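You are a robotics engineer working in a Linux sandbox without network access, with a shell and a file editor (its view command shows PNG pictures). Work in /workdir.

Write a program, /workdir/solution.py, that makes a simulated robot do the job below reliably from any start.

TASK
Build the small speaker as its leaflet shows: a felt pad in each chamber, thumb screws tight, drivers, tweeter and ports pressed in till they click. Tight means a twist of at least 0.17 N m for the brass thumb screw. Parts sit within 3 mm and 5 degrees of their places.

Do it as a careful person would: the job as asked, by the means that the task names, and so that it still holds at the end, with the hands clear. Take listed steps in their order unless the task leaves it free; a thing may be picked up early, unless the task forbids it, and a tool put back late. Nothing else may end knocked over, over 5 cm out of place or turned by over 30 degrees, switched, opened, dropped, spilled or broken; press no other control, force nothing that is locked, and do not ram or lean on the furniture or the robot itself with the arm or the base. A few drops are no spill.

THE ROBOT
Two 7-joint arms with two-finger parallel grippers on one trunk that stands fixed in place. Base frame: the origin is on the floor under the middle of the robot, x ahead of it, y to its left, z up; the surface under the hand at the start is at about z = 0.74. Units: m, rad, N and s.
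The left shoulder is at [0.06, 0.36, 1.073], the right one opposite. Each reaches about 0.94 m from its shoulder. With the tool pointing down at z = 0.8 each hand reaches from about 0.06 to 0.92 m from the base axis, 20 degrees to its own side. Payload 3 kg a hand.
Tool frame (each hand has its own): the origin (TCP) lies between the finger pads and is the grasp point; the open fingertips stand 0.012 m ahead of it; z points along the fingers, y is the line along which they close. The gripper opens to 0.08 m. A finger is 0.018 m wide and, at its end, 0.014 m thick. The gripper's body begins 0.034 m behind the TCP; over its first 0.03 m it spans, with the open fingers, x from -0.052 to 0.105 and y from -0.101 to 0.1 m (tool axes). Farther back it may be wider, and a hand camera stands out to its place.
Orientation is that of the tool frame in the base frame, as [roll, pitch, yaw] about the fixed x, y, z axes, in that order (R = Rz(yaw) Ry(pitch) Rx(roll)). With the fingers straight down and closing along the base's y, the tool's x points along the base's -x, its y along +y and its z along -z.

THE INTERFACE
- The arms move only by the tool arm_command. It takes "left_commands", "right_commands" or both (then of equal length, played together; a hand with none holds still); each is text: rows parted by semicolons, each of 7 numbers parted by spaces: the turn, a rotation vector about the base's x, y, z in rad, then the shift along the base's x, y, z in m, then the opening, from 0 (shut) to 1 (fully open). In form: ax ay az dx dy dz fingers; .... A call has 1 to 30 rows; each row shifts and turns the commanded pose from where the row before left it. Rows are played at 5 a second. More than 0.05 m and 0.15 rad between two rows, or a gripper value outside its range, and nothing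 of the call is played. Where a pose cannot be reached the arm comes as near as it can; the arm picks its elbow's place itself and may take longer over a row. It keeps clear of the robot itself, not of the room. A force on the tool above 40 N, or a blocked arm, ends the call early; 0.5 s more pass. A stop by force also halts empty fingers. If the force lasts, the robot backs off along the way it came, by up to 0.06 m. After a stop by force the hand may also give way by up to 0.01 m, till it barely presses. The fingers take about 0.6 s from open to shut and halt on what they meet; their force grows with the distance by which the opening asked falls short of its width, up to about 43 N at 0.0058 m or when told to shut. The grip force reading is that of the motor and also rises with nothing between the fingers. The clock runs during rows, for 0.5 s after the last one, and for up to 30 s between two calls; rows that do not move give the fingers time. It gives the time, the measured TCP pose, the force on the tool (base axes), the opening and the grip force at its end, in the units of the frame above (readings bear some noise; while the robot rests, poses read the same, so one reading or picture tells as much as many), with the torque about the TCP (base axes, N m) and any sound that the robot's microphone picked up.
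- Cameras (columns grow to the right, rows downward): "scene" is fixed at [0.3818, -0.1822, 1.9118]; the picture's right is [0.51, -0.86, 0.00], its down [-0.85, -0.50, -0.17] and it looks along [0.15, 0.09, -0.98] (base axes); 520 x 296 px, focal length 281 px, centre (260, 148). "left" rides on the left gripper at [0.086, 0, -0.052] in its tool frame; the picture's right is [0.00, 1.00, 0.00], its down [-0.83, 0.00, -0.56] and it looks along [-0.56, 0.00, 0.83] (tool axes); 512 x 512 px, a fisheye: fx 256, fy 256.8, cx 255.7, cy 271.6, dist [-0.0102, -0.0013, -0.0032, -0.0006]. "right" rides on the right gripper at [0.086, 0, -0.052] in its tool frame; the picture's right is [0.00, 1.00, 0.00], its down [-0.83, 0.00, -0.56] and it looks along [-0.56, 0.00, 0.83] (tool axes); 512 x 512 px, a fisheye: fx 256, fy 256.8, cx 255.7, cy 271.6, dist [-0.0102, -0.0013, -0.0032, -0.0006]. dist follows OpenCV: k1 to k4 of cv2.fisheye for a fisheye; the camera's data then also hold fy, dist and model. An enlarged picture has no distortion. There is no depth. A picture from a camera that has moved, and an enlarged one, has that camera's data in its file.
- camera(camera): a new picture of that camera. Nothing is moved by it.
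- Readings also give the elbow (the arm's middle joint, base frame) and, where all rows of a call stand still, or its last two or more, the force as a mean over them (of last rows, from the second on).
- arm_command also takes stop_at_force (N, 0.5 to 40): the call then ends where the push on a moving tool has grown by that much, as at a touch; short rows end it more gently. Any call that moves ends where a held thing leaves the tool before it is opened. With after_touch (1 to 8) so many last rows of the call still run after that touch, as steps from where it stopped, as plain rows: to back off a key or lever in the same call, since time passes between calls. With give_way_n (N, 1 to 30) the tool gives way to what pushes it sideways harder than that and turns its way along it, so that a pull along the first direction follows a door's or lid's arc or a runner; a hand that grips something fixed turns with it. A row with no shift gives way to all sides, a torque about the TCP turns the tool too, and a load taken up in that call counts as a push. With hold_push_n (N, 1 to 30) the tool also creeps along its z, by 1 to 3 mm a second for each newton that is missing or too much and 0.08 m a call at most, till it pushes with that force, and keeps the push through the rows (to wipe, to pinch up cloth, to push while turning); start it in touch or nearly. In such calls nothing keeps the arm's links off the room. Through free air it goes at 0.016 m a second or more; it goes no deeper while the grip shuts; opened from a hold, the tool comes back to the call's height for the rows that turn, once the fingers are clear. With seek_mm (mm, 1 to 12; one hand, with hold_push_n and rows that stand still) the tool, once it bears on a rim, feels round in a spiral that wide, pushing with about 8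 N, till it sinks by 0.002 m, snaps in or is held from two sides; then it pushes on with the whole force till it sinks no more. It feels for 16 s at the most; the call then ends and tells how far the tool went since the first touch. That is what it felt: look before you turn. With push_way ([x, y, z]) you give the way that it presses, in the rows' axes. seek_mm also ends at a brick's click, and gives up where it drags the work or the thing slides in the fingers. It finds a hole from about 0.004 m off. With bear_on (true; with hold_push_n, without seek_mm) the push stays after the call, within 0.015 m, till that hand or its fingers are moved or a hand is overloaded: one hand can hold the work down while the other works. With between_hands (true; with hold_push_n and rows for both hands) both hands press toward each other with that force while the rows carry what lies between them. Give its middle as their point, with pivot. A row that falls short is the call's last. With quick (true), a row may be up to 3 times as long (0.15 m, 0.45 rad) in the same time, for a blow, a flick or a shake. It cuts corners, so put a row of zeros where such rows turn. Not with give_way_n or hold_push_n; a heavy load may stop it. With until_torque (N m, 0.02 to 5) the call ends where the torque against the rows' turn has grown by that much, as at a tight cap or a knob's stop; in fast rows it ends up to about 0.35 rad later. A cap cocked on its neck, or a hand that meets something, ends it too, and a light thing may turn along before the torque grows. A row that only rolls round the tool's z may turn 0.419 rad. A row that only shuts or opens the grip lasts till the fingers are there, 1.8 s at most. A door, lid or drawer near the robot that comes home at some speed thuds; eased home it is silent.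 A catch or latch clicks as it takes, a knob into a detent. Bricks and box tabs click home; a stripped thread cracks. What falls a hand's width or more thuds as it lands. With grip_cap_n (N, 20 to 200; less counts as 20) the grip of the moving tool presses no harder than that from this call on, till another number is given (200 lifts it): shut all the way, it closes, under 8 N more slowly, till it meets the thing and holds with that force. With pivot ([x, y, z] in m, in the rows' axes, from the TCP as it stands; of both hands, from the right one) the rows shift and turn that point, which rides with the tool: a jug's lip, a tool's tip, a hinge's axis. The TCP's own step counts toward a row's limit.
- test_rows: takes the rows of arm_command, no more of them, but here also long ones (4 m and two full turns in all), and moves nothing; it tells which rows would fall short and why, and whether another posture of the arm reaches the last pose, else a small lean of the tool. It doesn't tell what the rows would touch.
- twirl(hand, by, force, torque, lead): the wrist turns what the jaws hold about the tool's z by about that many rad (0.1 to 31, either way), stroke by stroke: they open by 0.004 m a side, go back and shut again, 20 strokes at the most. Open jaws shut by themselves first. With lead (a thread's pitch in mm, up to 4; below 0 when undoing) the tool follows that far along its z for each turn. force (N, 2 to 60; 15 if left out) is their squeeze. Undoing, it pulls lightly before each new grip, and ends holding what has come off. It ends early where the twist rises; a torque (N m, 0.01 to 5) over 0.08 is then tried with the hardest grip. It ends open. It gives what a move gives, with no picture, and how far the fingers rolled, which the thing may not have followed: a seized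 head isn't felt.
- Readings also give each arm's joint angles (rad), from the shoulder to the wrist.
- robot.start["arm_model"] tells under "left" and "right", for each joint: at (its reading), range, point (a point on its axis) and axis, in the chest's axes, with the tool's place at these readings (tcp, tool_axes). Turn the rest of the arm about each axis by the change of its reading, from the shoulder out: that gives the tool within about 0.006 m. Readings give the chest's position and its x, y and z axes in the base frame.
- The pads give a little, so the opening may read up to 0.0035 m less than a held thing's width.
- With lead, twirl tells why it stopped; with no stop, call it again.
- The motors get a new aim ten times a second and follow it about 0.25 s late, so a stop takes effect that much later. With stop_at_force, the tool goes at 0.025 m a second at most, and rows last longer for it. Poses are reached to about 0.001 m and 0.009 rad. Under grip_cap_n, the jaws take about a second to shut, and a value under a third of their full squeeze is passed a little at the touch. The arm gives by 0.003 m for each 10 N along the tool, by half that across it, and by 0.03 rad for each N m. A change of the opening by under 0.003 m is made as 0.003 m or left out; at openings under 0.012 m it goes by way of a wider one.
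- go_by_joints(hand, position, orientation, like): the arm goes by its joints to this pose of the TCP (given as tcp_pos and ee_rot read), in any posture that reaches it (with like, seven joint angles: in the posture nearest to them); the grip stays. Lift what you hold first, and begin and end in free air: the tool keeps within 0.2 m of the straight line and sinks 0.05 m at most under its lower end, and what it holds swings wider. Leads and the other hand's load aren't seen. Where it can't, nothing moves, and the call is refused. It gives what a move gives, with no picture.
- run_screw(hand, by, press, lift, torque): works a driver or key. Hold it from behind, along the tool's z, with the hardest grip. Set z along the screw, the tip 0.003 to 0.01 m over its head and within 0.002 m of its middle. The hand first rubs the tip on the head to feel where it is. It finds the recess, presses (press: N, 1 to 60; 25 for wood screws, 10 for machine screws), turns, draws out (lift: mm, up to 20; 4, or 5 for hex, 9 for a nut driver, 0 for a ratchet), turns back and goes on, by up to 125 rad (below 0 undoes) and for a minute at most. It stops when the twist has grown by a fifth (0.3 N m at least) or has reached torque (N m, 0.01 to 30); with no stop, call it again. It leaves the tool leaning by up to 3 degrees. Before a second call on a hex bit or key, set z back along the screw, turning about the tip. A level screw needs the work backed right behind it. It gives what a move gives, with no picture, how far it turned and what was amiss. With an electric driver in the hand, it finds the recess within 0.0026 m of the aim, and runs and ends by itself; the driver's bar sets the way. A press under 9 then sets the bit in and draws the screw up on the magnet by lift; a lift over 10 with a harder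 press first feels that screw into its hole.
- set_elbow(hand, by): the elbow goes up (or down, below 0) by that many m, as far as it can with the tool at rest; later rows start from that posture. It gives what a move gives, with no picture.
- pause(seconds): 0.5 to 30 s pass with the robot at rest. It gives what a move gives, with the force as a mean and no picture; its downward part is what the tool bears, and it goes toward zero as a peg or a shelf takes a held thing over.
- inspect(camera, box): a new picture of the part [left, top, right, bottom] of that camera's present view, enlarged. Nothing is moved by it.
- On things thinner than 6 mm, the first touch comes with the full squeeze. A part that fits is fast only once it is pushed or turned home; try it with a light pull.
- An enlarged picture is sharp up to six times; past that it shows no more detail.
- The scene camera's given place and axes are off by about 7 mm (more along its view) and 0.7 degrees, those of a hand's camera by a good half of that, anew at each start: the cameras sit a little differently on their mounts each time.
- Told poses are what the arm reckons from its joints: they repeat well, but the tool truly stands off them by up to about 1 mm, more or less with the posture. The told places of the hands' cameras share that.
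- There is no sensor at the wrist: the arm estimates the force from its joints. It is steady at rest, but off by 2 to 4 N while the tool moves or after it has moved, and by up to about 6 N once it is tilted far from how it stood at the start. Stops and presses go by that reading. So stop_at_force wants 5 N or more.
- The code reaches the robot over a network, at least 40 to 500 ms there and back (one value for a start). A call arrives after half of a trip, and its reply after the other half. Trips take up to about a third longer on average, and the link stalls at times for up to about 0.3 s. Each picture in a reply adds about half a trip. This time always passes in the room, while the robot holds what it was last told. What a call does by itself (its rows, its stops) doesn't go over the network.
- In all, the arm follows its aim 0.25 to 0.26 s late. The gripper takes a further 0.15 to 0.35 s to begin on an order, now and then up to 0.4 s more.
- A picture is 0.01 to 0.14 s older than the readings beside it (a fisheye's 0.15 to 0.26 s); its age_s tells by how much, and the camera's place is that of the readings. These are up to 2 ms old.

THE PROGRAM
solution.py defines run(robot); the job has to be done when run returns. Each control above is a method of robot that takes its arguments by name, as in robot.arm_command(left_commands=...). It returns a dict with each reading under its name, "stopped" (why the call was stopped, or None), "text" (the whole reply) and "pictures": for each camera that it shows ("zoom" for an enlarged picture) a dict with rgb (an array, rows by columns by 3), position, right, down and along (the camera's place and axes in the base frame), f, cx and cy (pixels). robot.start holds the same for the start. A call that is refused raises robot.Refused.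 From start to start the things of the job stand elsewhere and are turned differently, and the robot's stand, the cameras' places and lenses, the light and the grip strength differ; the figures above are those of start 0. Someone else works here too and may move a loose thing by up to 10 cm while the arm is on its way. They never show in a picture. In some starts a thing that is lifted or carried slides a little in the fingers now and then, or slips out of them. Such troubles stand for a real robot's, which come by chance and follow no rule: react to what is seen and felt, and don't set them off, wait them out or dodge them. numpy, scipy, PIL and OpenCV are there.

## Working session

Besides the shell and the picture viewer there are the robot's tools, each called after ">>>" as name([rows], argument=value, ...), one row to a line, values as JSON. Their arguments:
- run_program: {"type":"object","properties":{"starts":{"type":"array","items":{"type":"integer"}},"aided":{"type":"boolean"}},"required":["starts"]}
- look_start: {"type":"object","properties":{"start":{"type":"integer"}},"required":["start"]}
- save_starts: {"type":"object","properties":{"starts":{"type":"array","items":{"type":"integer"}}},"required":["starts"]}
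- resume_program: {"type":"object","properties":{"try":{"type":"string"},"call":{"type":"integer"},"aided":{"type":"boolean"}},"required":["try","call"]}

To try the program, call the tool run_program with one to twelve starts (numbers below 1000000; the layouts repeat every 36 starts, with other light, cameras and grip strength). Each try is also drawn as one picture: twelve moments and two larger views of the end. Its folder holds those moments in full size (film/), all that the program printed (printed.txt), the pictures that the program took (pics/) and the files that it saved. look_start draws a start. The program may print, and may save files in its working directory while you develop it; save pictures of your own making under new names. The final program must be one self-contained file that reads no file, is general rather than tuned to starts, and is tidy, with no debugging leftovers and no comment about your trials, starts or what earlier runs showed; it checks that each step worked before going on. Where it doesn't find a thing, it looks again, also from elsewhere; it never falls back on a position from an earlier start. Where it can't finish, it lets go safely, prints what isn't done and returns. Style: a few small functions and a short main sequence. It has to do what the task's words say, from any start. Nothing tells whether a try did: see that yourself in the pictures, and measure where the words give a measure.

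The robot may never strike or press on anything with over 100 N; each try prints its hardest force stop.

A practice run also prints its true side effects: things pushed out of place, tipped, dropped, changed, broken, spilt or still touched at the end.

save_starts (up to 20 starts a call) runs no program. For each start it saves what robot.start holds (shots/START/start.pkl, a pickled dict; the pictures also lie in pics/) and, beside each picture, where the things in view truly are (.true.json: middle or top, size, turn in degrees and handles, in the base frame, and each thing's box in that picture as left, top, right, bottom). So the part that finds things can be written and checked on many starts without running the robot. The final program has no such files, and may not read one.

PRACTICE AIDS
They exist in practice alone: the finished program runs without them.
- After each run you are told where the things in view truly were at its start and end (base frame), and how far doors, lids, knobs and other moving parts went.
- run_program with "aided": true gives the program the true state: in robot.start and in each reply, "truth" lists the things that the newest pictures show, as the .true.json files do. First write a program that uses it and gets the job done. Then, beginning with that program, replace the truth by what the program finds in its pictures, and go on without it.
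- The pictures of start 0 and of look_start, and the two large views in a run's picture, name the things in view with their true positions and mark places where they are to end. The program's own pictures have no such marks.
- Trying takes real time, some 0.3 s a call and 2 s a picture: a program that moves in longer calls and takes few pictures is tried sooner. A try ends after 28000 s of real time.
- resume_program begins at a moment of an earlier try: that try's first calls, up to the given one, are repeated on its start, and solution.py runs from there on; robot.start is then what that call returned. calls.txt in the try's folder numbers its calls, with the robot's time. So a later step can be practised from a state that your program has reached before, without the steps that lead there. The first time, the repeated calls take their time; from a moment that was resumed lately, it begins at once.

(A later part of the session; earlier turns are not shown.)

```bash
cd /workdir; cat src/d_kinds.py
```

```text
# ---------------------------------------------------------------- kinds of things
# A thing's frame lies in its top, with z up as it sits in the speaker.

# How freely a fit may shift and turn a thing that lies flat, that lies anyhow, and that is in the fingers.
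FLAT, FREE, HELD = np.array([[1, 1, 0.02, 0.02, 0.02, 1], [1, 1, 1, 1, 1, 1], [1, 0.3, 1, 0.1, 1, 0.01]])

# G is the tool's pose in the part's frame and jaws the opening before the grip.
# With a final grip the part can be put in its seat.
Grip = namedtuple('Grip', 'G width jaws final cost')


def pinches(T, width, depth, yaws, leans, final=False, play=0.02):
    """Grips on the origin of T, which lies this deep ahead of the TCP."""
    return [Grip(T @ backed(tool(0, yaw, np.radians(lean)), depth), width, min(width + play, 0.08),
                 final and lean > -25, final * abs(lean) / 115) for lean in leans for yaw in yaws]


class Round:
    """A turned part. Its profile lists (stuff, z, radius, z, radius) for each piece; at tilts it can rest."""

    def __init__(self, name, profile, tilts, head, stem=None, good=0.9):
        self.name, self.profile, self.tilts, self.good, self.turns = name, profile, np.radians(tilts), good, compass(24)
        self.pieces = [(stuff, np.r_[circle(a, ra), circle(b, rb)]) for stuff, a, ra, b, rb in profile]
        self.points = np.vstack([hoop for _, ends in self.pieces for hoop in np.linspace(*np.split(ends, 2), 6)])
        self.length = -self.points[:, 2].min()
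        self.holds = [head, stem, (0.005 - self.length, stem[1])] if stem else [head]  # (z, width) of the places to grip it
        self.middle = -UP * self.length / 2
        self.size = np.linalg.norm(self.points - self.middle, axis=1).max()
        self.grips = pinches(frame(UP * head[0]), head[1], 0.006, self.turns, range(-50, 41, 10), True)
        if stem:
            self.grips += pinches(frame(UP * stem[0]), stem[1], 0.004, self.turns, range(150, 301, 15))

    def bodies(self, T):
        return [at(T, self.points)]

    def fit(self, views, T, free, about=None, ground=0):
        """The best pose near T, and how well it agrees with the views."""
        middle = at(T, self.middle)
        about = frame(middle) if about is None else about
        patches = [Patch(v, middle, self.size * 1.2 + 0.008, ground) for v in views]
        steps = free * (free > 0.25) * np.repeat([0.003, 0.003 / self.size], 3)
        moved = nudged(T, climb(lambda x: sum(p.score(self.pieces, nudged(T, x, about)) for p in patches), steps), about)
        agree, seen, area = np.array([(0, 0, 2)] + [p.tally(self.pieces, moved) for p in patches]).T
        return frame(moved[:3, 3], rot(swing(T[:3, 2], moved[:3, 2])) @ T[:3, :3]), agree.sum() / max(seen.sum(), 0.6 * area.max())

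    def outline(self, T, eye):
        """The rims and flanks of the part at T that can be seen from the eye, as an edge model."""
        eye, rims = at(inv(T), eye), np.array([piece[1:] for piece in self.profile]).reshape(-1, 2)
        edges = [ring(0, 0, z, r, 0, n=36) for z, r in rims]
        for _, a, ra, b, rb in self.profile:
            if a - b > 0.003 and abs(graze := (rb + (ra - rb) / (a - b) * (eye[2] - b)) / np.hypot(*eye[:2])) < 1:
                for out in (rot(UP * (heading(eye) + side * np.arccos(graze))) @ X for side in (1, -1)):
                    edges.append(line(out * ra + UP * a, out * rb + UP * b, step=0.002))
        edges = np.vstack(edges)
        x, y, z = np.linspace(edges[:, :3], edges[:, :3] + 0.07 * unit(eye - edges[:, :3]), 71)[1:].T
        return turned(edges[(np.hypot(x, y) > np.interp(z, *rims[::-1].T, 0, 0) - 0.0002).all(1)], T)

    def in_hand(self, view, T, about, ground):
        """Like fit, for a part that may have slid in the jaws of the tool at about."""
        return slide(view, lambda *where: (edges := self.outline(*where))[edges[:, 2] > ground], T, about)

    def guesses(self, views, plane, half):
        """Likely poses on a level plane, or sunk into a hole in it."""
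        points = grid(shifted(plane, UP * self.length * 0.4), half, 0.003)
        likeness, total = 0, 1e-6
        for view in views:
            signs, clear = view.signs(points, blur=15)
            like = np.max([signs.get(stuff, -clear) for stuff, _ in self.pieces], 0).clip(0)
            likeness, total = likeness + like * view.worth(points) ** 2, total + clear * view.worth(points) ** 2
        near, far = (cv2.GaussianBlur(likeness / total, (0, 0), k * self.size / 0.003) for k in (0.4, 1.2))
        for i in peaks(near - far - 0.04, 16, 5):
            spot = np.r_[points[i][:2], plane[2, 3]]
            for tilt in self.tilts:
                for yaw in compass(8 if np.sin(tilt) > 0.2 else 1):
                    T = level(0, 0, 0, yaw) @ frame(turn=Y * tilt) @ frame(-self.middle)
                    yield shifted(T, spot - UP * at(T, self.points)[:, 2].min())
            if spot[2] > TABLE + 0.02:
                yield frame(spot + UP * 0.014)


class Plate:
    """A thing with straight edges, in a box from low to high. Its faces list the ways that it may lie:
    the turn from upright, the height of its top face over the ground, and that face's edges."""

    def __init__(self, name, low, high, edges, faces=None, grips=(), good=0.55, shade='light', shown=0.6):
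        self.name, self.edges, self.grips, self.good, self.shade, self.shown = name, edges, list(grips), good, shade, shown
        self.low, self.high, self.points, self.turns, self.tilts = low, high, block(low, high), compass(2), [0]
        self.holds = []
        self.middle, self.size, self.length = np.add(low, high) / 2, dist(low, high) / 2, -low[2]
        self.faces = faces or [(frame(), self.length, edges)]

    def bodies(self, T):
        return tiles(T, self.low, self.high)

    def fit(self, views, T, free, about=None, ground=0):
        about = frame(at(T, self.middle)) if about is None else about
        spread = free * np.repeat([0.008, 0.008 / self.size], 3)
        x, share = fit_edges(views, self.edges, lambda x: nudged(T, x, about), spread, 0.005, self.shade, self.shown)
        return nudged(T, x, about), share

    def in_hand(self, view, T, about, ground):
        moves = [0 * HELD] + [way * size * np.eye(6)[k] for k, size in ((0, 0.006), (2, 0.006), (4, 0.2)) for way in (1, -1)]
        fits = [self.fit([view], nudged(T, move, about), HELD, about) for move in moves]
        return max(fits, key=lambda fit: fit[1] + 0.06 * (fit is fits[0]))

    def guesses(self, views, plane, half):
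        for lying, height, edges in self.faces:
            yaws = np.arange(0, PI, 0.003 / self.size)
            for T in sweep(views, edges, shifted(plane, UP * height), half, yaws, self.shade):
                yield T @ lying


def brace_edges():
    corners = np.array([[0.0455, 0.038], [0.0515, 0.032]])
    half = np.r_[corners, corners[::-1] * [1, -1]]
    outline = np.insert(np.r_[half, -half], 1, 0, axis=1) - UP * 0.038
    edges = [turned(ring(0, 0, 0.0045, 0.02, 0), frame(-UP * 0.038, X * side * PI / 2)) for side in (1, -1)]
    for a, b in zip(outline, np.roll(outline, -1, 0)):
        out = unit(np.cross(b - a, Y))
        edges += [line(a + side * 0.0045, b + side * 0.0045, face=unit(0.5 * side + out), step=0.006) for side in (Y, -Y)]
        edges += [line(end - Y * 0.003, end + Y * 0.003, face=out, step=0.0014) for end in (a, b)]
    return np.vstack(edges)


def brace_grips():
    """Across its top edge, or from either face through the window."""
    grips = pinches(frame(-UP * 0.006), 0.009, 0, compass(2), range(-20, 31, 10), True)
    for x, side in product((0.036, -0.036), (1, -1)):
        grips += pinches(frame((x, 0, -0.038), X * side * PI / 2), 0.0315, 0.009, (PI / 2, -PI / 2), (0, 15), play=0.014)
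    return grips


SCREW_SEATS = [(x * 0.131, y * 0.041) for x, y in ((1, 1), (1, -1), (-1, -1), (-1, 1))]
HOLES = [(0, 0.0215), (0.074, 0.029), (-0.074, 0.029), (0.1275, 0.016), (-0.1275, 0.016)]  # place, gasket radius

CABINET = Plate('cabinet', (-0.16, -0.07, -0.1), (0.16, 0.07, 0), np.vstack(
    [ring(x, y, -0.012, 0.0028) for x, y in SCREW_SEATS]
    + [oblong(0.1426, 0.0527, -0.012, 1, cut=0.026), oblong(0.1531, 0.0632, 0, 1, wall=-1),
       oblong(0.1531, 0.0632, -0.012, -1, wall=-1)]), good=0.72, shown=0.4,
    faces=[(frame(), 0.1, np.vstack([oblong(0.15, 0.06, 0, 0) + RED, oblong(0.145, 0.055, 0, 0) + RED, oblong(0.162, 0.072, 0, 0) - RED]
                                    + [ring(x, y, 0, 0.005, 0) - RED / 2 for x, y in SCREW_SEATS]))])
BAFFLE = Plate('baffle', (-0.152, -0.062, -0.012), (0.152, 0.062, 0), np.vstack(
    [ring(x, y, 0, 0.003) for x, y in SCREW_SEATS] + [ring(x, 0, 0, r) for x, r in HOLES]
    + [oblong(0.152, 0.062, 0, -1, step=0.007)]), shown=0.3, grips=[
    grip for x in (0.0329, -0.0329)
    for grip in pinches(frame((x, 0, -0.005)), 0.034, 0.006, (PI / 2, -PI / 2), range(-20, 31, 5), True, 0.012)])
BRACE = Plate('brace', (-0.0515, -0.0045, -0.076), (0.0515, 0.0045, 0), brace_edges(), grips=brace_grips(), faces=[
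    (frame(), 0.085, oblong(0.0455, 0.0045, 0, -1, cut=0)),
    (frame((0, -0.038, -0.0045), X * PI / 2), 0.009, np.r_[oblong(0.0515, 0.038, 0, -1), ring(0, 0, 0, 0.02)])])
HOLDER = Plate('holder', (-0.085, -0.0425, -0.025), (0.085, 0.0425, 0), oblong(0.085, 0.0425, 0, -1), good=0.75)
LEAFLET = Plate('leaflet', (-0.21, 0, 0), (0.21, 0.002, 0.002), np.vstack(
    [line(-X * 0.21, X * 0.21, Y, step=0.008)] + [line(s * 0.21, s * 0.21 + [0, -0.05, 0.1], s) for s in (X, -X)]), shade='warmth')

FELT = Round('felt pad', [('grey', 0, 0.027, 0, 0.027), ('black', 0, 0.027, -0.02, 0.027)],
             (0, 90), head=(-0.01, 0.054))
SCREW = Round('thumb screw', [('brass', 0, 0.0105, -0.011, 0.0105), ('brass', -0.011, 0.0065, -0.0148, 0.0065),
                              ('brass', -0.0148, 0.0024, -0.031, 0.0024)],
              (90, 69, 180), head=(-0.005, 0.022), stem=(-0.0265, 0.005), good=0.68)
DRIVER = Round('driver', [('brass', 0.001, 0.019, 0.001, 0.019), ('black', 0, 0.03, -0.01, 0.03),
                          ('black', -0.01, 0.025, -0.029, 0.02), ('black', -0.029, 0.022, -0.043, 0.022)],
               (0, 76, 180), head=(-0.005, 0.06), stem=(-0.036, 0.044))
TWEETER = Round('tweeter', [('black', 0.0005, 0.0117, 0.0005, 0.0117), ('mirror', 0, 0.0215, 0, 0.0215),
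                            ('mirror', -0.001, 0.023, -0.009, 0.023), ('mirror', -0.009, 0.0225, -0.009, 0.0225),
                            ('mirror', -0.009, 0.016, -0.0265, 0.016), ('mirror', -0.0265, 0.0155, -0.0265, 0.0155)],
                (0, 67, 180), head=(-0.005, 0.046), stem=(-0.024, 0.033), good=1.0)
PORT = Round('port', [('black', 0, 0.0152, -0.0006, 0.0165), ('black', -0.0006, 0.0165, -0.0092, 0.0165),
                      ('black', -0.0092, 0.0121, -0.0515, 0.011), ('black', -0.0515, 0.0095, -0.0515, 0.0095)],
             (83, 0, 180), head=(-0.004, 0.034), stem=(-0.033, 0.024))


def distinct(kind, found):
    """Of (merit, pose) pairs that lie at one place only the best; best first."""
    kept = []
    for merit, T in sorted(found, key=lambda pair: -pair[0]):
        if all(dist(at(T, kind.middle), at(other, kind.middle)) > max(0.02, kind.size / 2) for _, other in kept):
            kept.append((merit, T))
    return kept


def find(kind, views, plane, half):
    """All that looks like this kind on a level plane, as (merit, pose), best first."""
    return distinct(kind, [kind.fit(best_views(views, at(T, kind.middle)), T, FLAT, ground=plane[2, 3])[::-1]
                           for T in kind.guesses(views, plane, half)])
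```

```bash
cd /workdir; cat src/e_arm.py src/f_bench.py src/g_move.py
```

```text
# ---------------------------------------------------------------- the arms

STILL = [np.zeros(6)] * 2


@lru_cache(None)
def hand(jaws):
    """Points on a hand with its jaws this far open, one cloud for each convex piece, fingers first."""
    finger = (((-0.009, 0, -0.006), (0.009, 0.014, 0.012)), ((-0.011, 0.005, -0.02), (0.011, 0.02, -0.006)),
              ((-0.012, 0.012, -0.034), (0.012, 0.026, -0.02)))
    return [(block(low, high, 0.005) + Y * jaws / 2) * [1, side, 1] for low, high in finger for side in (1, -1)] + [
        block((-0.022, -0.102, -0.05), (0.022, 0.102, -0.034)), block((-0.034, -0.102, -0.1), (0.034, 0.102, -0.05), 0.012),
        block((-0.054, -0.018, -0.1), (-0.03, 0.018, -0.046)), block((0.02, -0.018, -0.1), (0.075, 0.018, -0.06)),
        block((0.073, -0.018, -0.09), (0.11, 0.018, -0.038)),
        np.vstack([circle(z, 0.085, 48) for z in np.linspace(-0.1, -0.3, 9)])]


@lru_cache(None)
def whole_hand(jaws):
    return np.vstack(hand(jaws))


class Chain:
    """The joints of one arm."""
    REST = np.array([0, 0.2, 0, 1.9, 0, 1.0, -0.8])
    PULL = np.array([0.05, 0.05, 0.4, 0.05, 0.15, 0.05, 0.01])

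    def __init__(self, start, side):
        model = start['arm_model'][side]
        chest = frame(start['chest position'], np.array(start['chest axes']).T)
        self.zero = np.array(model['at'])
        self.points, self.axes = at(chest, model['point']), unit(np.array(model['axis']) @ chest[:3, :3].T)
        self.tcp = chest @ frame(model['tcp'], np.array(model['tool_axes']).T)
        self.low, self.high = (np.array(model['range']) + [0.12, -0.12]).T
        self.low[3], self.low[6], self.high[6] = 0.65, self.low[6] + 0.28, self.high[6] - 0.28

    def forward(self, q):
        T, points, axes = np.eye(4), [], []
        for point, axis, turn in zip(self.points, self.axes, q - self.zero):
            points.append(at(T, point))
            axes.append(T[:3, :3] @ axis)
            R = rot(axis * turn)
            T = T @ frame(point - R @ point, R)
        return T @ self.tcp, np.array(points), np.array(axes)

    def stretch(self, goal):
        """The distance from the shoulder to the wrist."""
        x, y, z = at(inv(goal), self.points[0])
        return np.hypot(np.hypot(x, y) - 0.088, z + 0.207)

    def step(self, q, goal, tidy=False):
        """One step of the joints towards the goal, and by how much they missed it.

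        It is the least step, as the arm takes it; a tidy one also draws the elbow up and inward."""
        T, points, axes = self.forward(q)
        miss = np.r_[goal[:3, 3] - T[:3, 3], 0.3 * rotvec(goal[:3, :3] @ T[:3, :3].T)]
        J = np.r_[np.cross(axes, T[:3, 3] - points).T, 0.3 * axes.T]
        back = J.T @ np.linalg.inv(J @ J.T + 1e-4 * np.eye(6))
        outward = points[3, 1] - np.clip(points[3, 1], -0.3, 0.3)
        wish = self.PULL * (self.REST - q) - 12 * outward * np.cross(axes, points[3] - points)[:, 1] * (np.arange(7) < 3)
        dq = back @ miss + tidy * (np.eye(7) - back @ J) @ wish
        return q + dq / max(1, np.abs(dq).max() / 0.4), np.linalg.norm(miss)

    def track(self, q, goal):
        """The posture into which the arm drifts on a straight way to a near goal."""
        for _ in range(4):
            q, _ = self.step(q, goal)
        return q

    def posture(self, goal):
        """The usual posture for a tool pose, and whether that is within easy reach."""
        q = self.REST.copy()
        q[0] = heading(goal[:3, 3] - self.points[0]) * self.axes[0, 2]
        T, _, axes = self.forward(q)
        q[6] += rotvec(goal[:3, :3] @ T[:3, :3].T @ rot(swing(goal[:3, 2], T[:3, 2]))) @ axes[6]
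        for k in range(30):
            q, miss = self.step(q, goal, tidy=k < 24)
            q[6] = self.REST[6] + wrap(q[6] - self.REST[6])
            q[:6] = np.clip(q, self.low, self.high)[:6]
        return q, miss < 5e-4 and self.low[6] < q[6] < self.high[6]

    def limbs(self, q):
        """Middles of balls of 0.06 m radius that make up the elbow and the forearm."""
        _, points, axes = self.forward(q)
        elbow, wrist = points[3], points[5]
        return np.array([elbow + 0.06 * axes[3], elbow - 0.06 * axes[3], wrist, wrist + 0.07 * axes[5],
                         (elbow + 2 * wrist) / 3 + 0.06 * axes[5]])

    def sound(self, q):
        """Whether no joint is at its end, and the upper arm is not twisted over."""
        return abs(q[2]) < 1.2 and (self.low - 0.1 < q).all() and (q < self.high + 0.1).all()

    def turning(self, q, start, goal):
        """The tool's orientation at each share of the way, rolling the way that the wrist can."""
        way = [self.forward(step)[0][:3, :3] for step in np.linspace(q, self.posture(goal)[0], 12)]
        rolled = sum(rotvec(a.T @ b)[2] for a, b in zip(way, way[1:]))
        lean = swing(start[:3, 2], goal[:3, 2])
        roll = rolled + wrap(rotvec((rot(lean) @ start[:3, :3]).T @ goal[:3, :3])[2] - rolled)
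        return lambda share: rot(share * lean) @ start[:3, :3] @ rot(UP * share * roll), abs(roll) + np.linalg.norm(lean)


class Arm:
    """One arm. load is the kind of part that it holds, and held that part's pose in the tool's frame."""

    def __init__(self, robot, side):
        self.robot, self.side, self.chain, self.camera = robot, side, Chain(robot.start, side), Camera()
        self.home = tool((0.32, 0.4 if side == 'left' else -0.4, 1.3), PI)
        self.jaws, self.width, self.loose = 0.08, 0, 0.08  # openings: as asked, on the load, and to let it go
        self.load, self.held, self.let_go_at = None, None, None
        self.note(robot.start)
        self.lens = View(robot.start['pictures'][side], self.camera)
        self.perch = inv(self.T) @ self.lens.told

    def note(self, reply, aim=None):
        """Takes in a reply. aim is the pose that was asked for; it counts if the tool got there."""
        p, euler, self.q, self.opening = (np.array(reply[f'{self.side}_{name}'])
                                          for name in ('tcp_pos', 'ee_rot', 'joint angles', 'opening'))
        self.p = p = p + self.camera.offset
        self.T = frame(p, Rotation.from_euler('xyz', euler).as_matrix())
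        self.stopped, self.text = reply['stopped'], reply['text']
        self.off = np.inf if aim is None or self.stopped else max(dist(aim[:3, 3], p), 0.07 * dist(aim[:3, :3], self.T[:3, :3]))
        self.aim = aim if self.off < 0.003 else self.T

    def call(self, control, aim=None, **arguments):
        try:
            self.note(getattr(self.robot, control)(**arguments), aim)
            if self.load and self.jaws + 0.002 < self.opening < self.width - 0.008:  # the jaws may still be shutting
                self.note(self.robot.pause(seconds=1))
        except self.robot.Refused as why:
            raise Mishap(f'the {self.side} arm refused: {why}')
        if self.load and self.opening < self.jaws + 0.002:
            raise Mishap(f'the {self.drop().name} slipped out')
        if self.load and self.opening < self.width - 0.008:
            self.width = float(self.opening)
            raise Mishap(f'the {self.load.name} has shifted in the fingers')

    def drop(self):
        """Notes that the load is no longer held, and where it was."""
        kind, self.load, self.let_go_at = self.load, None, self.T @ self.held
        return kind

    def play(self, steps, aim=None, **options):
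        rows = ';'.join(' '.join(f'{v:.6f}' for v in (*step, self.jaws / 0.08)) for step in steps)
        self.call('arm_command', aim, **{self.side + '_commands': rows}, **options)

    def follow(self, poses, pace=0.035, **options):
        """Moves the tool straight from pose to pose."""
        rows = []
        for a, b in zip([self.aim] + poses, poses):
            step = np.r_[rotvec(b[:3, :3] @ a[:3, :3].T), b[:3, 3] - a[:3, 3]]
            n = int(max(np.linalg.norm(step[3:]) / pace, np.linalg.norm(step[:3]) / 0.14)) + 1
            rows += [(step / n, frame(a[:3, 3] + step[3:] * k / n, rot(step[:3] * k / n) @ a[:3, :3])) for k in range(1, n + 1)]
        for k in range(0, len(rows), 29):
            steps, aims = zip(*rows[k:k + 29])
            self.play([*steps, np.zeros(6)], aims[-1], **options)
            if self.off > 0.02:
                break

    def move(self, *poses):
        """A move through free air, which has to arrive."""
        self.follow(list(poses))
        if 0.003 <= self.off < 0.02:
            self.follow([poses[-1]])
        if self.off > 0.006:
            raise Mishap(f'the {self.side} arm fell short')

    def feel(self, goal, force=8):
        """A slow move that ends at a touch."""
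        self.follow([goal], pace=0.003, stop_at_force=force)

    def set_jaws(self, width):
        self.jaws = width
        self.play(STILL, self.aim)

    def grasp(self, kind, T, grip):
        """Shuts the jaws on the part at T, on felt only part of the way. A grip of width 0 takes any width."""
        self.set_jaws(0.6 * (grip.width or grip.jaws - 0.009) if kind is FELT else 0)
        least = max(self.jaws + 0.002, (grip.width - 0.005) * (kind is not FELT))
        if not least < self.opening < (grip.width or 0.07) + 0.003:
            self.set_jaws(grip.jaws)
            raise Mishap(f'the grip on the {kind.name} failed')
        self.load, self.held, self.width = kind, inv(self.T) @ T, float(self.opening)
        self.loose = min((grip.width or grip.jaws) + 0.01, 0.08)

    def release(self, more=0.0):
        self.drop()
        self.set_jaws(min(self.loose + more, 0.08))
        if self.opening < self.jaws - 0.004:  # the fingers would stay wedged in what stopped them
            self.set_jaws(float(self.opening) - 0.004)

    def go_by_joints(self, posture):
        """Turns the joints straight to the posture, in steps so small that the way is known."""
        for q in np.linspace(self.q, posture, int(np.abs(posture - self.q).max() / 0.6) + 2)[1:]:
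            T = self.chain.forward(q)[0]
            self.call('go_by_joints', hand=self.side, like=q.tolist(), position=T[:3, 3].tolist(),
                      orientation=Rotation.from_matrix(T[:3, :3]).as_euler('xyz').tolist())
            if self.stopped:
                raise Mishap(f'the {self.side} arm was stopped')

    def shape(self):
        """Points on the hand and its load, in the tool's frame."""
        jaws = self.width if self.load else max(self.jaws, float(self.opening))
        return np.vstack([whole_hand(round(jaws, 3))] + ([at(self.held, self.load.points)] if self.load else []))

    def picture(self, control, name, **arguments):
        """A new view, with the hand blotted out."""
        time.sleep(0.3)
        view = View(getattr(self.robot, control)(camera=self.side, **arguments)['pictures'][name], self.camera)
        if name == self.side:
            view.clear[415:] = 0
        return view.without(*(at(self.T, piece) for piece in hand(round(float(self.opening), 3))[:6]))

    def look(self):
        """A new view, with the load blotted out too."""
        return self.picture('camera', self.side).without(*(self.load.bodies(self.T @ self.held) if self.load else []))

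    def zoom(self, kind, T):
        """A view of the part at T, enlarged if it is a small one."""
        if isinstance(kind, Plate):
            return self.picture('camera', self.side)
        self.lens.told = shifted(self.T, -self.camera.offset) @ self.perch
        self.lens.settle()
        uv = self.lens.project(at(T, kind.middle) + (kind.size * 1.3 + 0.01) * np.r_[np.eye(3), -np.eye(3)])
        middle, half = uv.mean(0), max(np.ptp(uv, axis=0).max() / 2, 42)
        return self.picture('inspect', 'zoom', box=np.clip(np.r_[middle - half, middle + half], 0, 512).astype(int).tolist())

    def check_load(self, ground=0):
        """Sees how the part now sits in the fingers, and tells whether it was made out. The ground hides what is below it."""
        kind, T = self.load, self.T @ self.held
        if kind is FELT:  # squashed out of shape, and with room to spare in its chamber
            return True
        T, merit = kind.in_hand(self.zoom(kind, T), T, self.T, ground)
        if merit > 0.55:
            self.held = inv(self.T) @ T
        return merit > 0.55


# ---------------------------------------------------------------- the bench

CELL = 0.002
MAP = grid(level(0.65, 0, TABLE), (0.55, 0.74), CELL)


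def cells(points):
    return np.clip(((points[..., :2] - MAP[0, 0, :2]) / CELL).round(), 0, np.array(MAP.shape[1::-1]) - 1).astype(np.int32)


def under(relief, points):
    return relief[tuple(np.moveaxis(cells(points), -1, 0)[::-1])]


def lift(relief, points):
    """By how much the points would have to rise to clear the relief."""
    return (under(relief, points) - points[..., 2]).max(-1)


def widened(relief, margin):
    return cv2.dilate(relief, np.ones((2 * round(margin / CELL) + 1,) * 2))


def easel(T):
    """The boxes that enclose a leaflet which leans back from its foot at T."""
    depths = np.r_[0:0.02:0.004, 0.02:0.06:0.01, 0.06:0.13:0.02, 0.2]
    return [box for a, b in zip(depths, depths[1:]) for box in tiles(T, (-0.212, -b, 0), (0.212, -a, min(2.05 * b, 0.28)))]


class Bench:
    """What is known about the table and the things on it."""

    def __init__(self, arms):
        self.arms, self.views = arms, []
        self.cabinet, self.closed = None, False  # closed tells that the baffle is on
        self.low, self.high = np.array([0.25, -0.55]), np.array([1.0, 0.5])  # the part of the table in use
        self.clutter, self.foreign = np.zeros((2,) + MAP.shape[:2], bool)  # foreign marks the things of the next kit
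        self.blocks = []  # (top frame, half size) of low blocks that things may lie on
        self.tall = []  # boxes round the leaflets
        self.leads = {}  # for each kind, poses where loose parts were seen
        self.fitted = []  # (kind, seat)
        self.in_vain = []  # (name, place) where a hand did not get the part that seemed to lie there

    def other(self, arm):
        return self.arms[arm is self.arms[0]]

    def bodies(self):
        """All known things as convex clouds; small loose parts count as clutter."""
        bodies = list(self.tall)
        for T, (x, y) in self.blocks:
            bodies += tiles(T, (-x, -y, TABLE - T[2, 3]), (x, y, 0))
        for kind in (BRACE, BAFFLE):
            for T in self.leads.get(kind, []):
                bodies += kind.bodies(T)
        return bodies + self.speaker()

    def speaker(self):
        if self.cabinet is None:
            return []
        bodies = tiles(self.cabinet, CABINET.low, (0.16, 0.07, 0 if self.closed else FLOOR - RIM))
        for side in (1, -1):
            bodies += tiles(self.cabinet, (-0.16, 0.0613 * side - 0.0087, -0.1), (0.16, 0.0613 * side + 0.0087, 0))
            bodies += tiles(self.cabinet, (0.1513 * side - 0.0087, -0.07, -0.1), (0.1513 * side + 0.0087, 0.07, 0))
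        return bodies + self.parts()

    def parts(self):
        """The fitted parts that are in sight."""
        return [at(self.cabinet @ seat, kind.points).clip([-9, -9, RIM if self.closed else FLOOR], 9)
                for kind, seat in self.fitted if (seat[2, 3] > 0) == self.closed and kind is not BAFFLE]

    def relief(self, margin):
        """The height of all that stands on the table, widened by the margin."""
        relief = np.full(self.clutter.shape, TABLE, np.float32)
        for body in sorted(self.bodies(), key=lambda body: body[:, 2].max()):
            cv2.fillConvexPoly(relief, cv2.convexHull(cells(body)), body[:, 2].max())
        relief[self.clutter & (relief < TABLE + 0.001)] = TABLE + 0.04
        relief[MAP[..., 1] < self.low[1]] = 2
        return widened(relief, margin)

    def masked(self, views, ground=TABLE, height=0.0):
        """The views without the leaflets, the fitted parts and all else that stands higher than this over the ground."""
        bodies = [body.clip([-9, -9, ground], 9) for body in self.bodies() if body[:, 2].max() > ground + height + 0.004]
        return [view.without(*bodies, *self.tall, *self.parts()) for view in views]

    def see_clutter(self, views):
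        """Marks what does not look like bare table in any view that shows it."""
        seen, bare = np.zeros((2,) + self.clutter.shape, bool)
        for view in self.masked(views):
            signs, clear = view.signs(MAP + UP * 0.008, blur=30)
            shown = (clear > 0) & (unit(view.eye - MAP)[..., 2] > 0.6)
            seen, bare = seen | shown, bare | shown & (np.max(list(signs.values()), 0) < 0)
        odd = cv2.morphologyEx((seen & ~bare).astype(np.uint8), cv2.MORPH_OPEN, np.ones((3, 3)))
        self.clutter = np.where(seen, odd > 0, self.clutter)

    def see_edges(self):
        """Finds the table's near edge, and its right edge, where a wall stands."""
        x, y = MAP[0, :, 0], MAP[:, 0, 1]
        off_x = self.clutter[(y > -0.45) & (y < 0.4)].mean(0) > 0.6
        off_y = self.clutter[:, (x > 0.4) & (x < 0.85)].mean(1) > 0.6
        self.low = np.array([x[off_x & (x < 0.4)].max(initial=0.2), y[off_y & (y < -0.45)].max(initial=-0.66)])

    def grounds(self, spot, reach):
        """The level places within reach of the spot that a part may lie on, as (frame, half size)."""
        low, high = np.maximum(spot[:2] - reach, self.low + 0.01), np.minimum(spot[:2] + reach, self.high)
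        tops = self.blocks + [(T, BAFFLE.high[:2]) for T in self.leads.get(BAFFLE, [])]
        if self.cabinet is not None:
            tops += [(shifted(self.cabinet, UP * z), CABINET.high[:2]) for z in ((0,) if self.closed else (0, -0.015))]
        table = [(level(*(low + high) / 2, TABLE), (high - low) / 2)] if (high - low > 0.02).all() else []
        return table + [(T, half) for T, half in tops if (np.abs(at(inv(T), spot)[:2]) < np.add(half, reach)).all()]

    def search(self, kind, views, spot, reach):
        """The loose parts of this kind near the spot, as (merit, pose), best first."""
        found = []
        for plane, half in self.grounds(spot, reach):
            ground = plane[2, 3]
            shown = self.masked(views, ground, 0.4 * kind.length)
            for merit, T in find(kind, shown, plane, half)[:6]:
                near = best_views(shown, at(T, kind.middle))
                askew, better = kind.fit(near, T, FREE, ground=ground)
                merit, T = (better - 0.12, askew) if better > merit + 0.12 else (merit, T)
                T, sharp = trace(near, kind.outline, T) if isinstance(kind, Round) else (T, 0)
                found.append((merit + sharp / 2 - self.doubt(kind, T, spot), T))
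        return distinct(kind, found)

    def failures(self, kind, T):
        return sum(name == kind.name and dist(at(T, kind.middle), place) < 0.015 for name, place in self.in_vain)

    def doubt(self, kind, T, expected):
        """How much speaks against a loose part lying at T. The empty holes in the baffle look much like parts."""
        point, sunk = at(T, kind.middle), max(TABLE - 0.004 - at(T, kind.points)[:, 2].min(), 0)
        outside = (point[:2] < self.low + 0.008).any() or (point[:2] > self.high).any() or under(self.foreign, point)
        on_top = (point[2] > RIM - 0.02) * (0.1 if kind in (SCREW, BRACE, BAFFLE) else 0.2)
        return 0.15 * self.failures(kind, T) + on_top - 0.06 * (dist(point, expected) < 0.012) + 30 * sunk + outside

    def free_spots(self):
        """Places on the table with room for a hand all round, that both arms reach."""
        room = cv2.distanceTransform((self.relief(0) < TABLE + 0.001).astype(np.uint8), cv2.DIST_L2, 3) * CELL
        spots = grid(level(0.54, 0, TABLE), (0.12, 0.32), 0.02).reshape(-1, 3)
        merit = np.minimum(under(room, spots), 0.12) - lift(self.relief(0.1), spots[:, None]) - 0.1 * np.abs(spots[:, 1])
        return spots[np.argsort(-merit)]


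# ---------------------------------------------------------------- choosing poses and getting there

def options(bench, arm, poses, shapes, costs, slack=0.0, margin=0.003):
    """Yields (cost, index, pose) for the poses that the arm can take, cheapest first.

    shapes gives the points that must stay clear for each pose; to that end it may be raised by up to slack."""
    tight, roomy, ranked = bench.relief(margin), bench.relief(margin + 0.01), []
    for i, (T, shape, cost) in enumerate(zip(poses, shapes, costs)):
        lean, stretch = angle(T[:3, 2], -UP), arm.chain.stretch(T)
        if lean < 1.1 and stretch < 0.718 and dist(at(T, -UP * 0.1), bench.other(arm).home[:3, 3]) > 0.42:
            points = at(T, shape)
            rise = max(lift(tight, points) + 0.0015, 0)
            cost += 2 * lean + 20 * max(stretch - 0.635, 0) + 0.5 * abs(T[1, 3] - arm.home[1, 3]) + 30 * rise
            cost += 0.6 * (lift(roomy, points) > rise + 0.002) + 0.15 * T[0, 0]
            ranked += [(cost, i, shifted(T, UP * rise))] if rise <= slack else []
    return (option for option in sorted(ranked, key=lambda option: option[:2]) if reaches(arm, option[2], tight, 0.05))


def elbow_room(arm, q, relief):
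    """How far, up to 0.085 m, the middles of the elbow and the forearm keep from everything in this posture."""
    rooms = np.linspace(0, 0.085, 18)
    points = arm.chain.limbs(q)[:, None] + rooms[:, None, None, None] * np.r_[np.eye(3), -np.eye(3)]
    return rooms[lift(relief, points).max(1) < 0].max(initial=0)


def reaches(arm, T, relief, back):
    """Whether the arm can take this pose, and the one so far back from it."""
    postures = (arm.chain.posture(pose) for pose in (T, backed(T, back)))
    return all(easy and elbow_room(arm, q, relief) > 0.08 for q, easy in postures)


def drift(arm, q, poses, relief):
    """The postures that the arm takes from q on through the poses, as long as they are good or getting better."""
    least, postures = elbow_room(arm, q, relief) - 0.003, []
    for T in poses:
        q, least = arm.chain.track(q, T), min(least + 0.001, 0.073)
        if not arm.chain.sound(q) or elbow_room(arm, q, relief) < least:
            break
        postures.append(q)
    return postures


def cheapest(choices, what):
    """choices pairs each arm with its options. Returns the arm, the index and the pose of the best."""
    firsts = [(cost, arm, i, T) for arm, ranked in choices for cost, i, T in islice(ranked, 1)]
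    if not firsts:
        raise Mishap(f'no hand gets to {what}')
    return min(firsts, key=lambda first: first[0])[1:]


def route(bench, arm, goal):
    """Corners of the way to the goal. It avoids tall things; with a load, also the speaker and the table's edge."""
    ends, tall = (arm.aim[:2, 3], goal[:2, 3]), bench.relief(0.12)
    if bench.cabinet is None or dist(*ends) < 0.05:
        return np.array(ends)
    ring = at(bench.cabinet, [(x, y, 0) for x in (-0.21, -0.1, 0, 0.1, 0.21) for y in (-0.12, 0, 0.12) if y or abs(x) > 0.2])
    small = arm.load is not None and arm.load is not BAFFLE

    def cost(corners):
        way = np.vstack([np.linspace(a, b, int(dist(a, b) / 0.01) + 2) for a, b in zip(corners, corners[1:])])
        inside = (np.abs(at(inv(bench.cabinet), np.insert(way, 2, 0, axis=1))[:, :2]) < (0.19, 0.1)).all(1)
        far = np.abs(np.linalg.norm(way - arm.chain.points[0, :2], axis=1) - 0.53) > 0.23
        return (1 + 20 * (far | (under(tall, way) > 0.92)) + 5 * small * (inside | (way[:, 0] < bench.low[0] + 0.09))).sum()

    return min((np.array([ends[0], *via, ends[1]]) for n in range(3) for via in product(ring[:, :2], repeat=n)), key=cost)


def turn_about(bench, arm, q, start, goal):
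    """A way by the joints from the posture q at start to the usual one at or over the goal, all of it clear.

    Returns the pose to go to first and that posture, or None."""
    bare, roomy, shape = bench.relief(0), bench.relief(0.015), arm.shape()
    least = min(0.068, elbow_room(arm, q, bare))
    for off_wall in (0, 0.06):
        first = q
        for up in np.arange(0, 0.28, 0.03):
            raised, above = (shifted(T, (0, off_wall, up)) for T in (start, goal))
            first, (usual, easy) = arm.chain.track(first, raised), arm.chain.posture(above)
            if elbow_room(arm, first, bare) < least:
                break
            if easy and all(elbow_room(arm, step, bare) >= least and lift(roomy, at(arm.chain.forward(step)[0], shape)) < -0.01
                            for step in np.linspace(first, usual, 16)[1:]):
                return raised, usual
    return None


def glide(bench, arm, poses, then):
    """Follows the poses. If there, or in the poses that are then to come, the arm would drift into a bad posture,
    it is put into its usual one where that helps most."""
    relief = bench.relief(0)
    onward = lambda q, ahead: drift(arm, q, [*ahead, *then], relief)

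    def changes(postures):
        """Ways to go by the joints from before pose n to pose m, which is the same one or the last."""
        ways, usual = [], lru_cache(None)(lambda m: arm.chain.posture(poses[m]))
        ends = lru_cache(None)(lambda m: m + len(onward(usual(m)[0], poses[m:])) if usual(m)[1] else 0)
        for n, q in enumerate((postures or [arm.q])[:len(poses) - 1], 1):
            crowded = dist(poses[n][:3, 3], bench.other(arm).p) < 0.25
            ways += [(-ends(m), m > n, crowded, dist(usual(m)[0], q), n, m, q) for m in {n, len(poses) - 1} if ends(m) > len(postures) + 1]
        return ((n, m, *way) for *_, n, m, q in sorted(ways) if (way := turn_about(bench, arm, q, poses[n - 1], poses[m])))

    while len(postures := onward(arm.q, poses)) < len(poses) + len(then) and (change := next(changes(postures), None)):
        n, m, raised, usual = change
        arm.move(*poses[:n], raised)
        arm.go_by_joints(usual)
        poses = poses[m:]
    rooms = [elbow_room(arm, q, relief) for q in accumulate([*poses, *then], arm.chain.track, initial=arm.q)]
    if min(rooms) < min(0.058, rooms[0]):
        raise Mishap(f'the {arm.side} elbow has no room')
    arm.move(*poses)


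def travel(bench, arm, goal, then=(), alone=True):
    """Takes the hand to the goal over all that is in the way; a load is carried low."""
    if alone:
        park(bench, bench.other(arm))
    corners = route(bench, arm, goal)
    lengths = np.r_[0, np.cumsum(np.linalg.norm(np.diff(corners, axis=0), axis=1) + 1e-6)]
    orientation, turn = arm.chain.turning(arm.q, arm.aim, goal)
    shares = np.linspace(0, 1, int(max(lengths[-1] / 0.028, turn / 0.13)) + 2)
    poses = [frame([*(np.interp(s * lengths[-1], lengths, c) for c in corners.T), 0], orientation(s)) for s in shares]
    relief, shape = np.clip(bench.relief(0.025), TABLE + (0.045 if arm.load else 0.11), 1.02), arm.shape()
    heights = np.array([lift(relief, at(T, shape)) + 0.015 for T in poses])
    heights = np.max([heights, np.r_[heights[1:], 0], np.r_[0, heights[:-1]]], 0)
    heights = np.maximum(heights, arm.aim[2, 3] + (goal[2, 3] - arm.aim[2, 3]) * (shares ** 4 if arm.load else shares))
    heights = np.minimum(np.maximum.accumulate(heights), np.maximum.accumulate(heights[::-1])[::-1])
    off_wall = [max(bench.low[1] + 0.015 - at(T, shape)[:, 1].min(), 0) for T in poses]
    poses = [shifted(T, (0, y, z)) for T, y, z in zip(poses, off_wall, heights)]
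    leg = lambda T, to: [frame(p, T[:3, :3]) for p in np.linspace(T[:3, 3], to[:3, 3], int(dist(T, to) / 0.034) + 2)]
    glide(bench, arm, leg(arm.aim, poses[0])[1:-1] + poses + leg(goal, poses[-1])[-2::-1], then)


def park(bench, arm):
    """Takes the hand out of the other's way; by the joints, if the straight way fails."""
    if dist(arm.p, arm.home[:3, 3]) > 0.02:
        try:
            travel(bench, arm, arm.home, alone=False)
        except Mishap:
            if not (way := turn_about(bench, arm, arm.q, arm.aim, arm.home)):
                raise
            arm.follow([way[0]])
            arm.go_by_joints(way[1])
```

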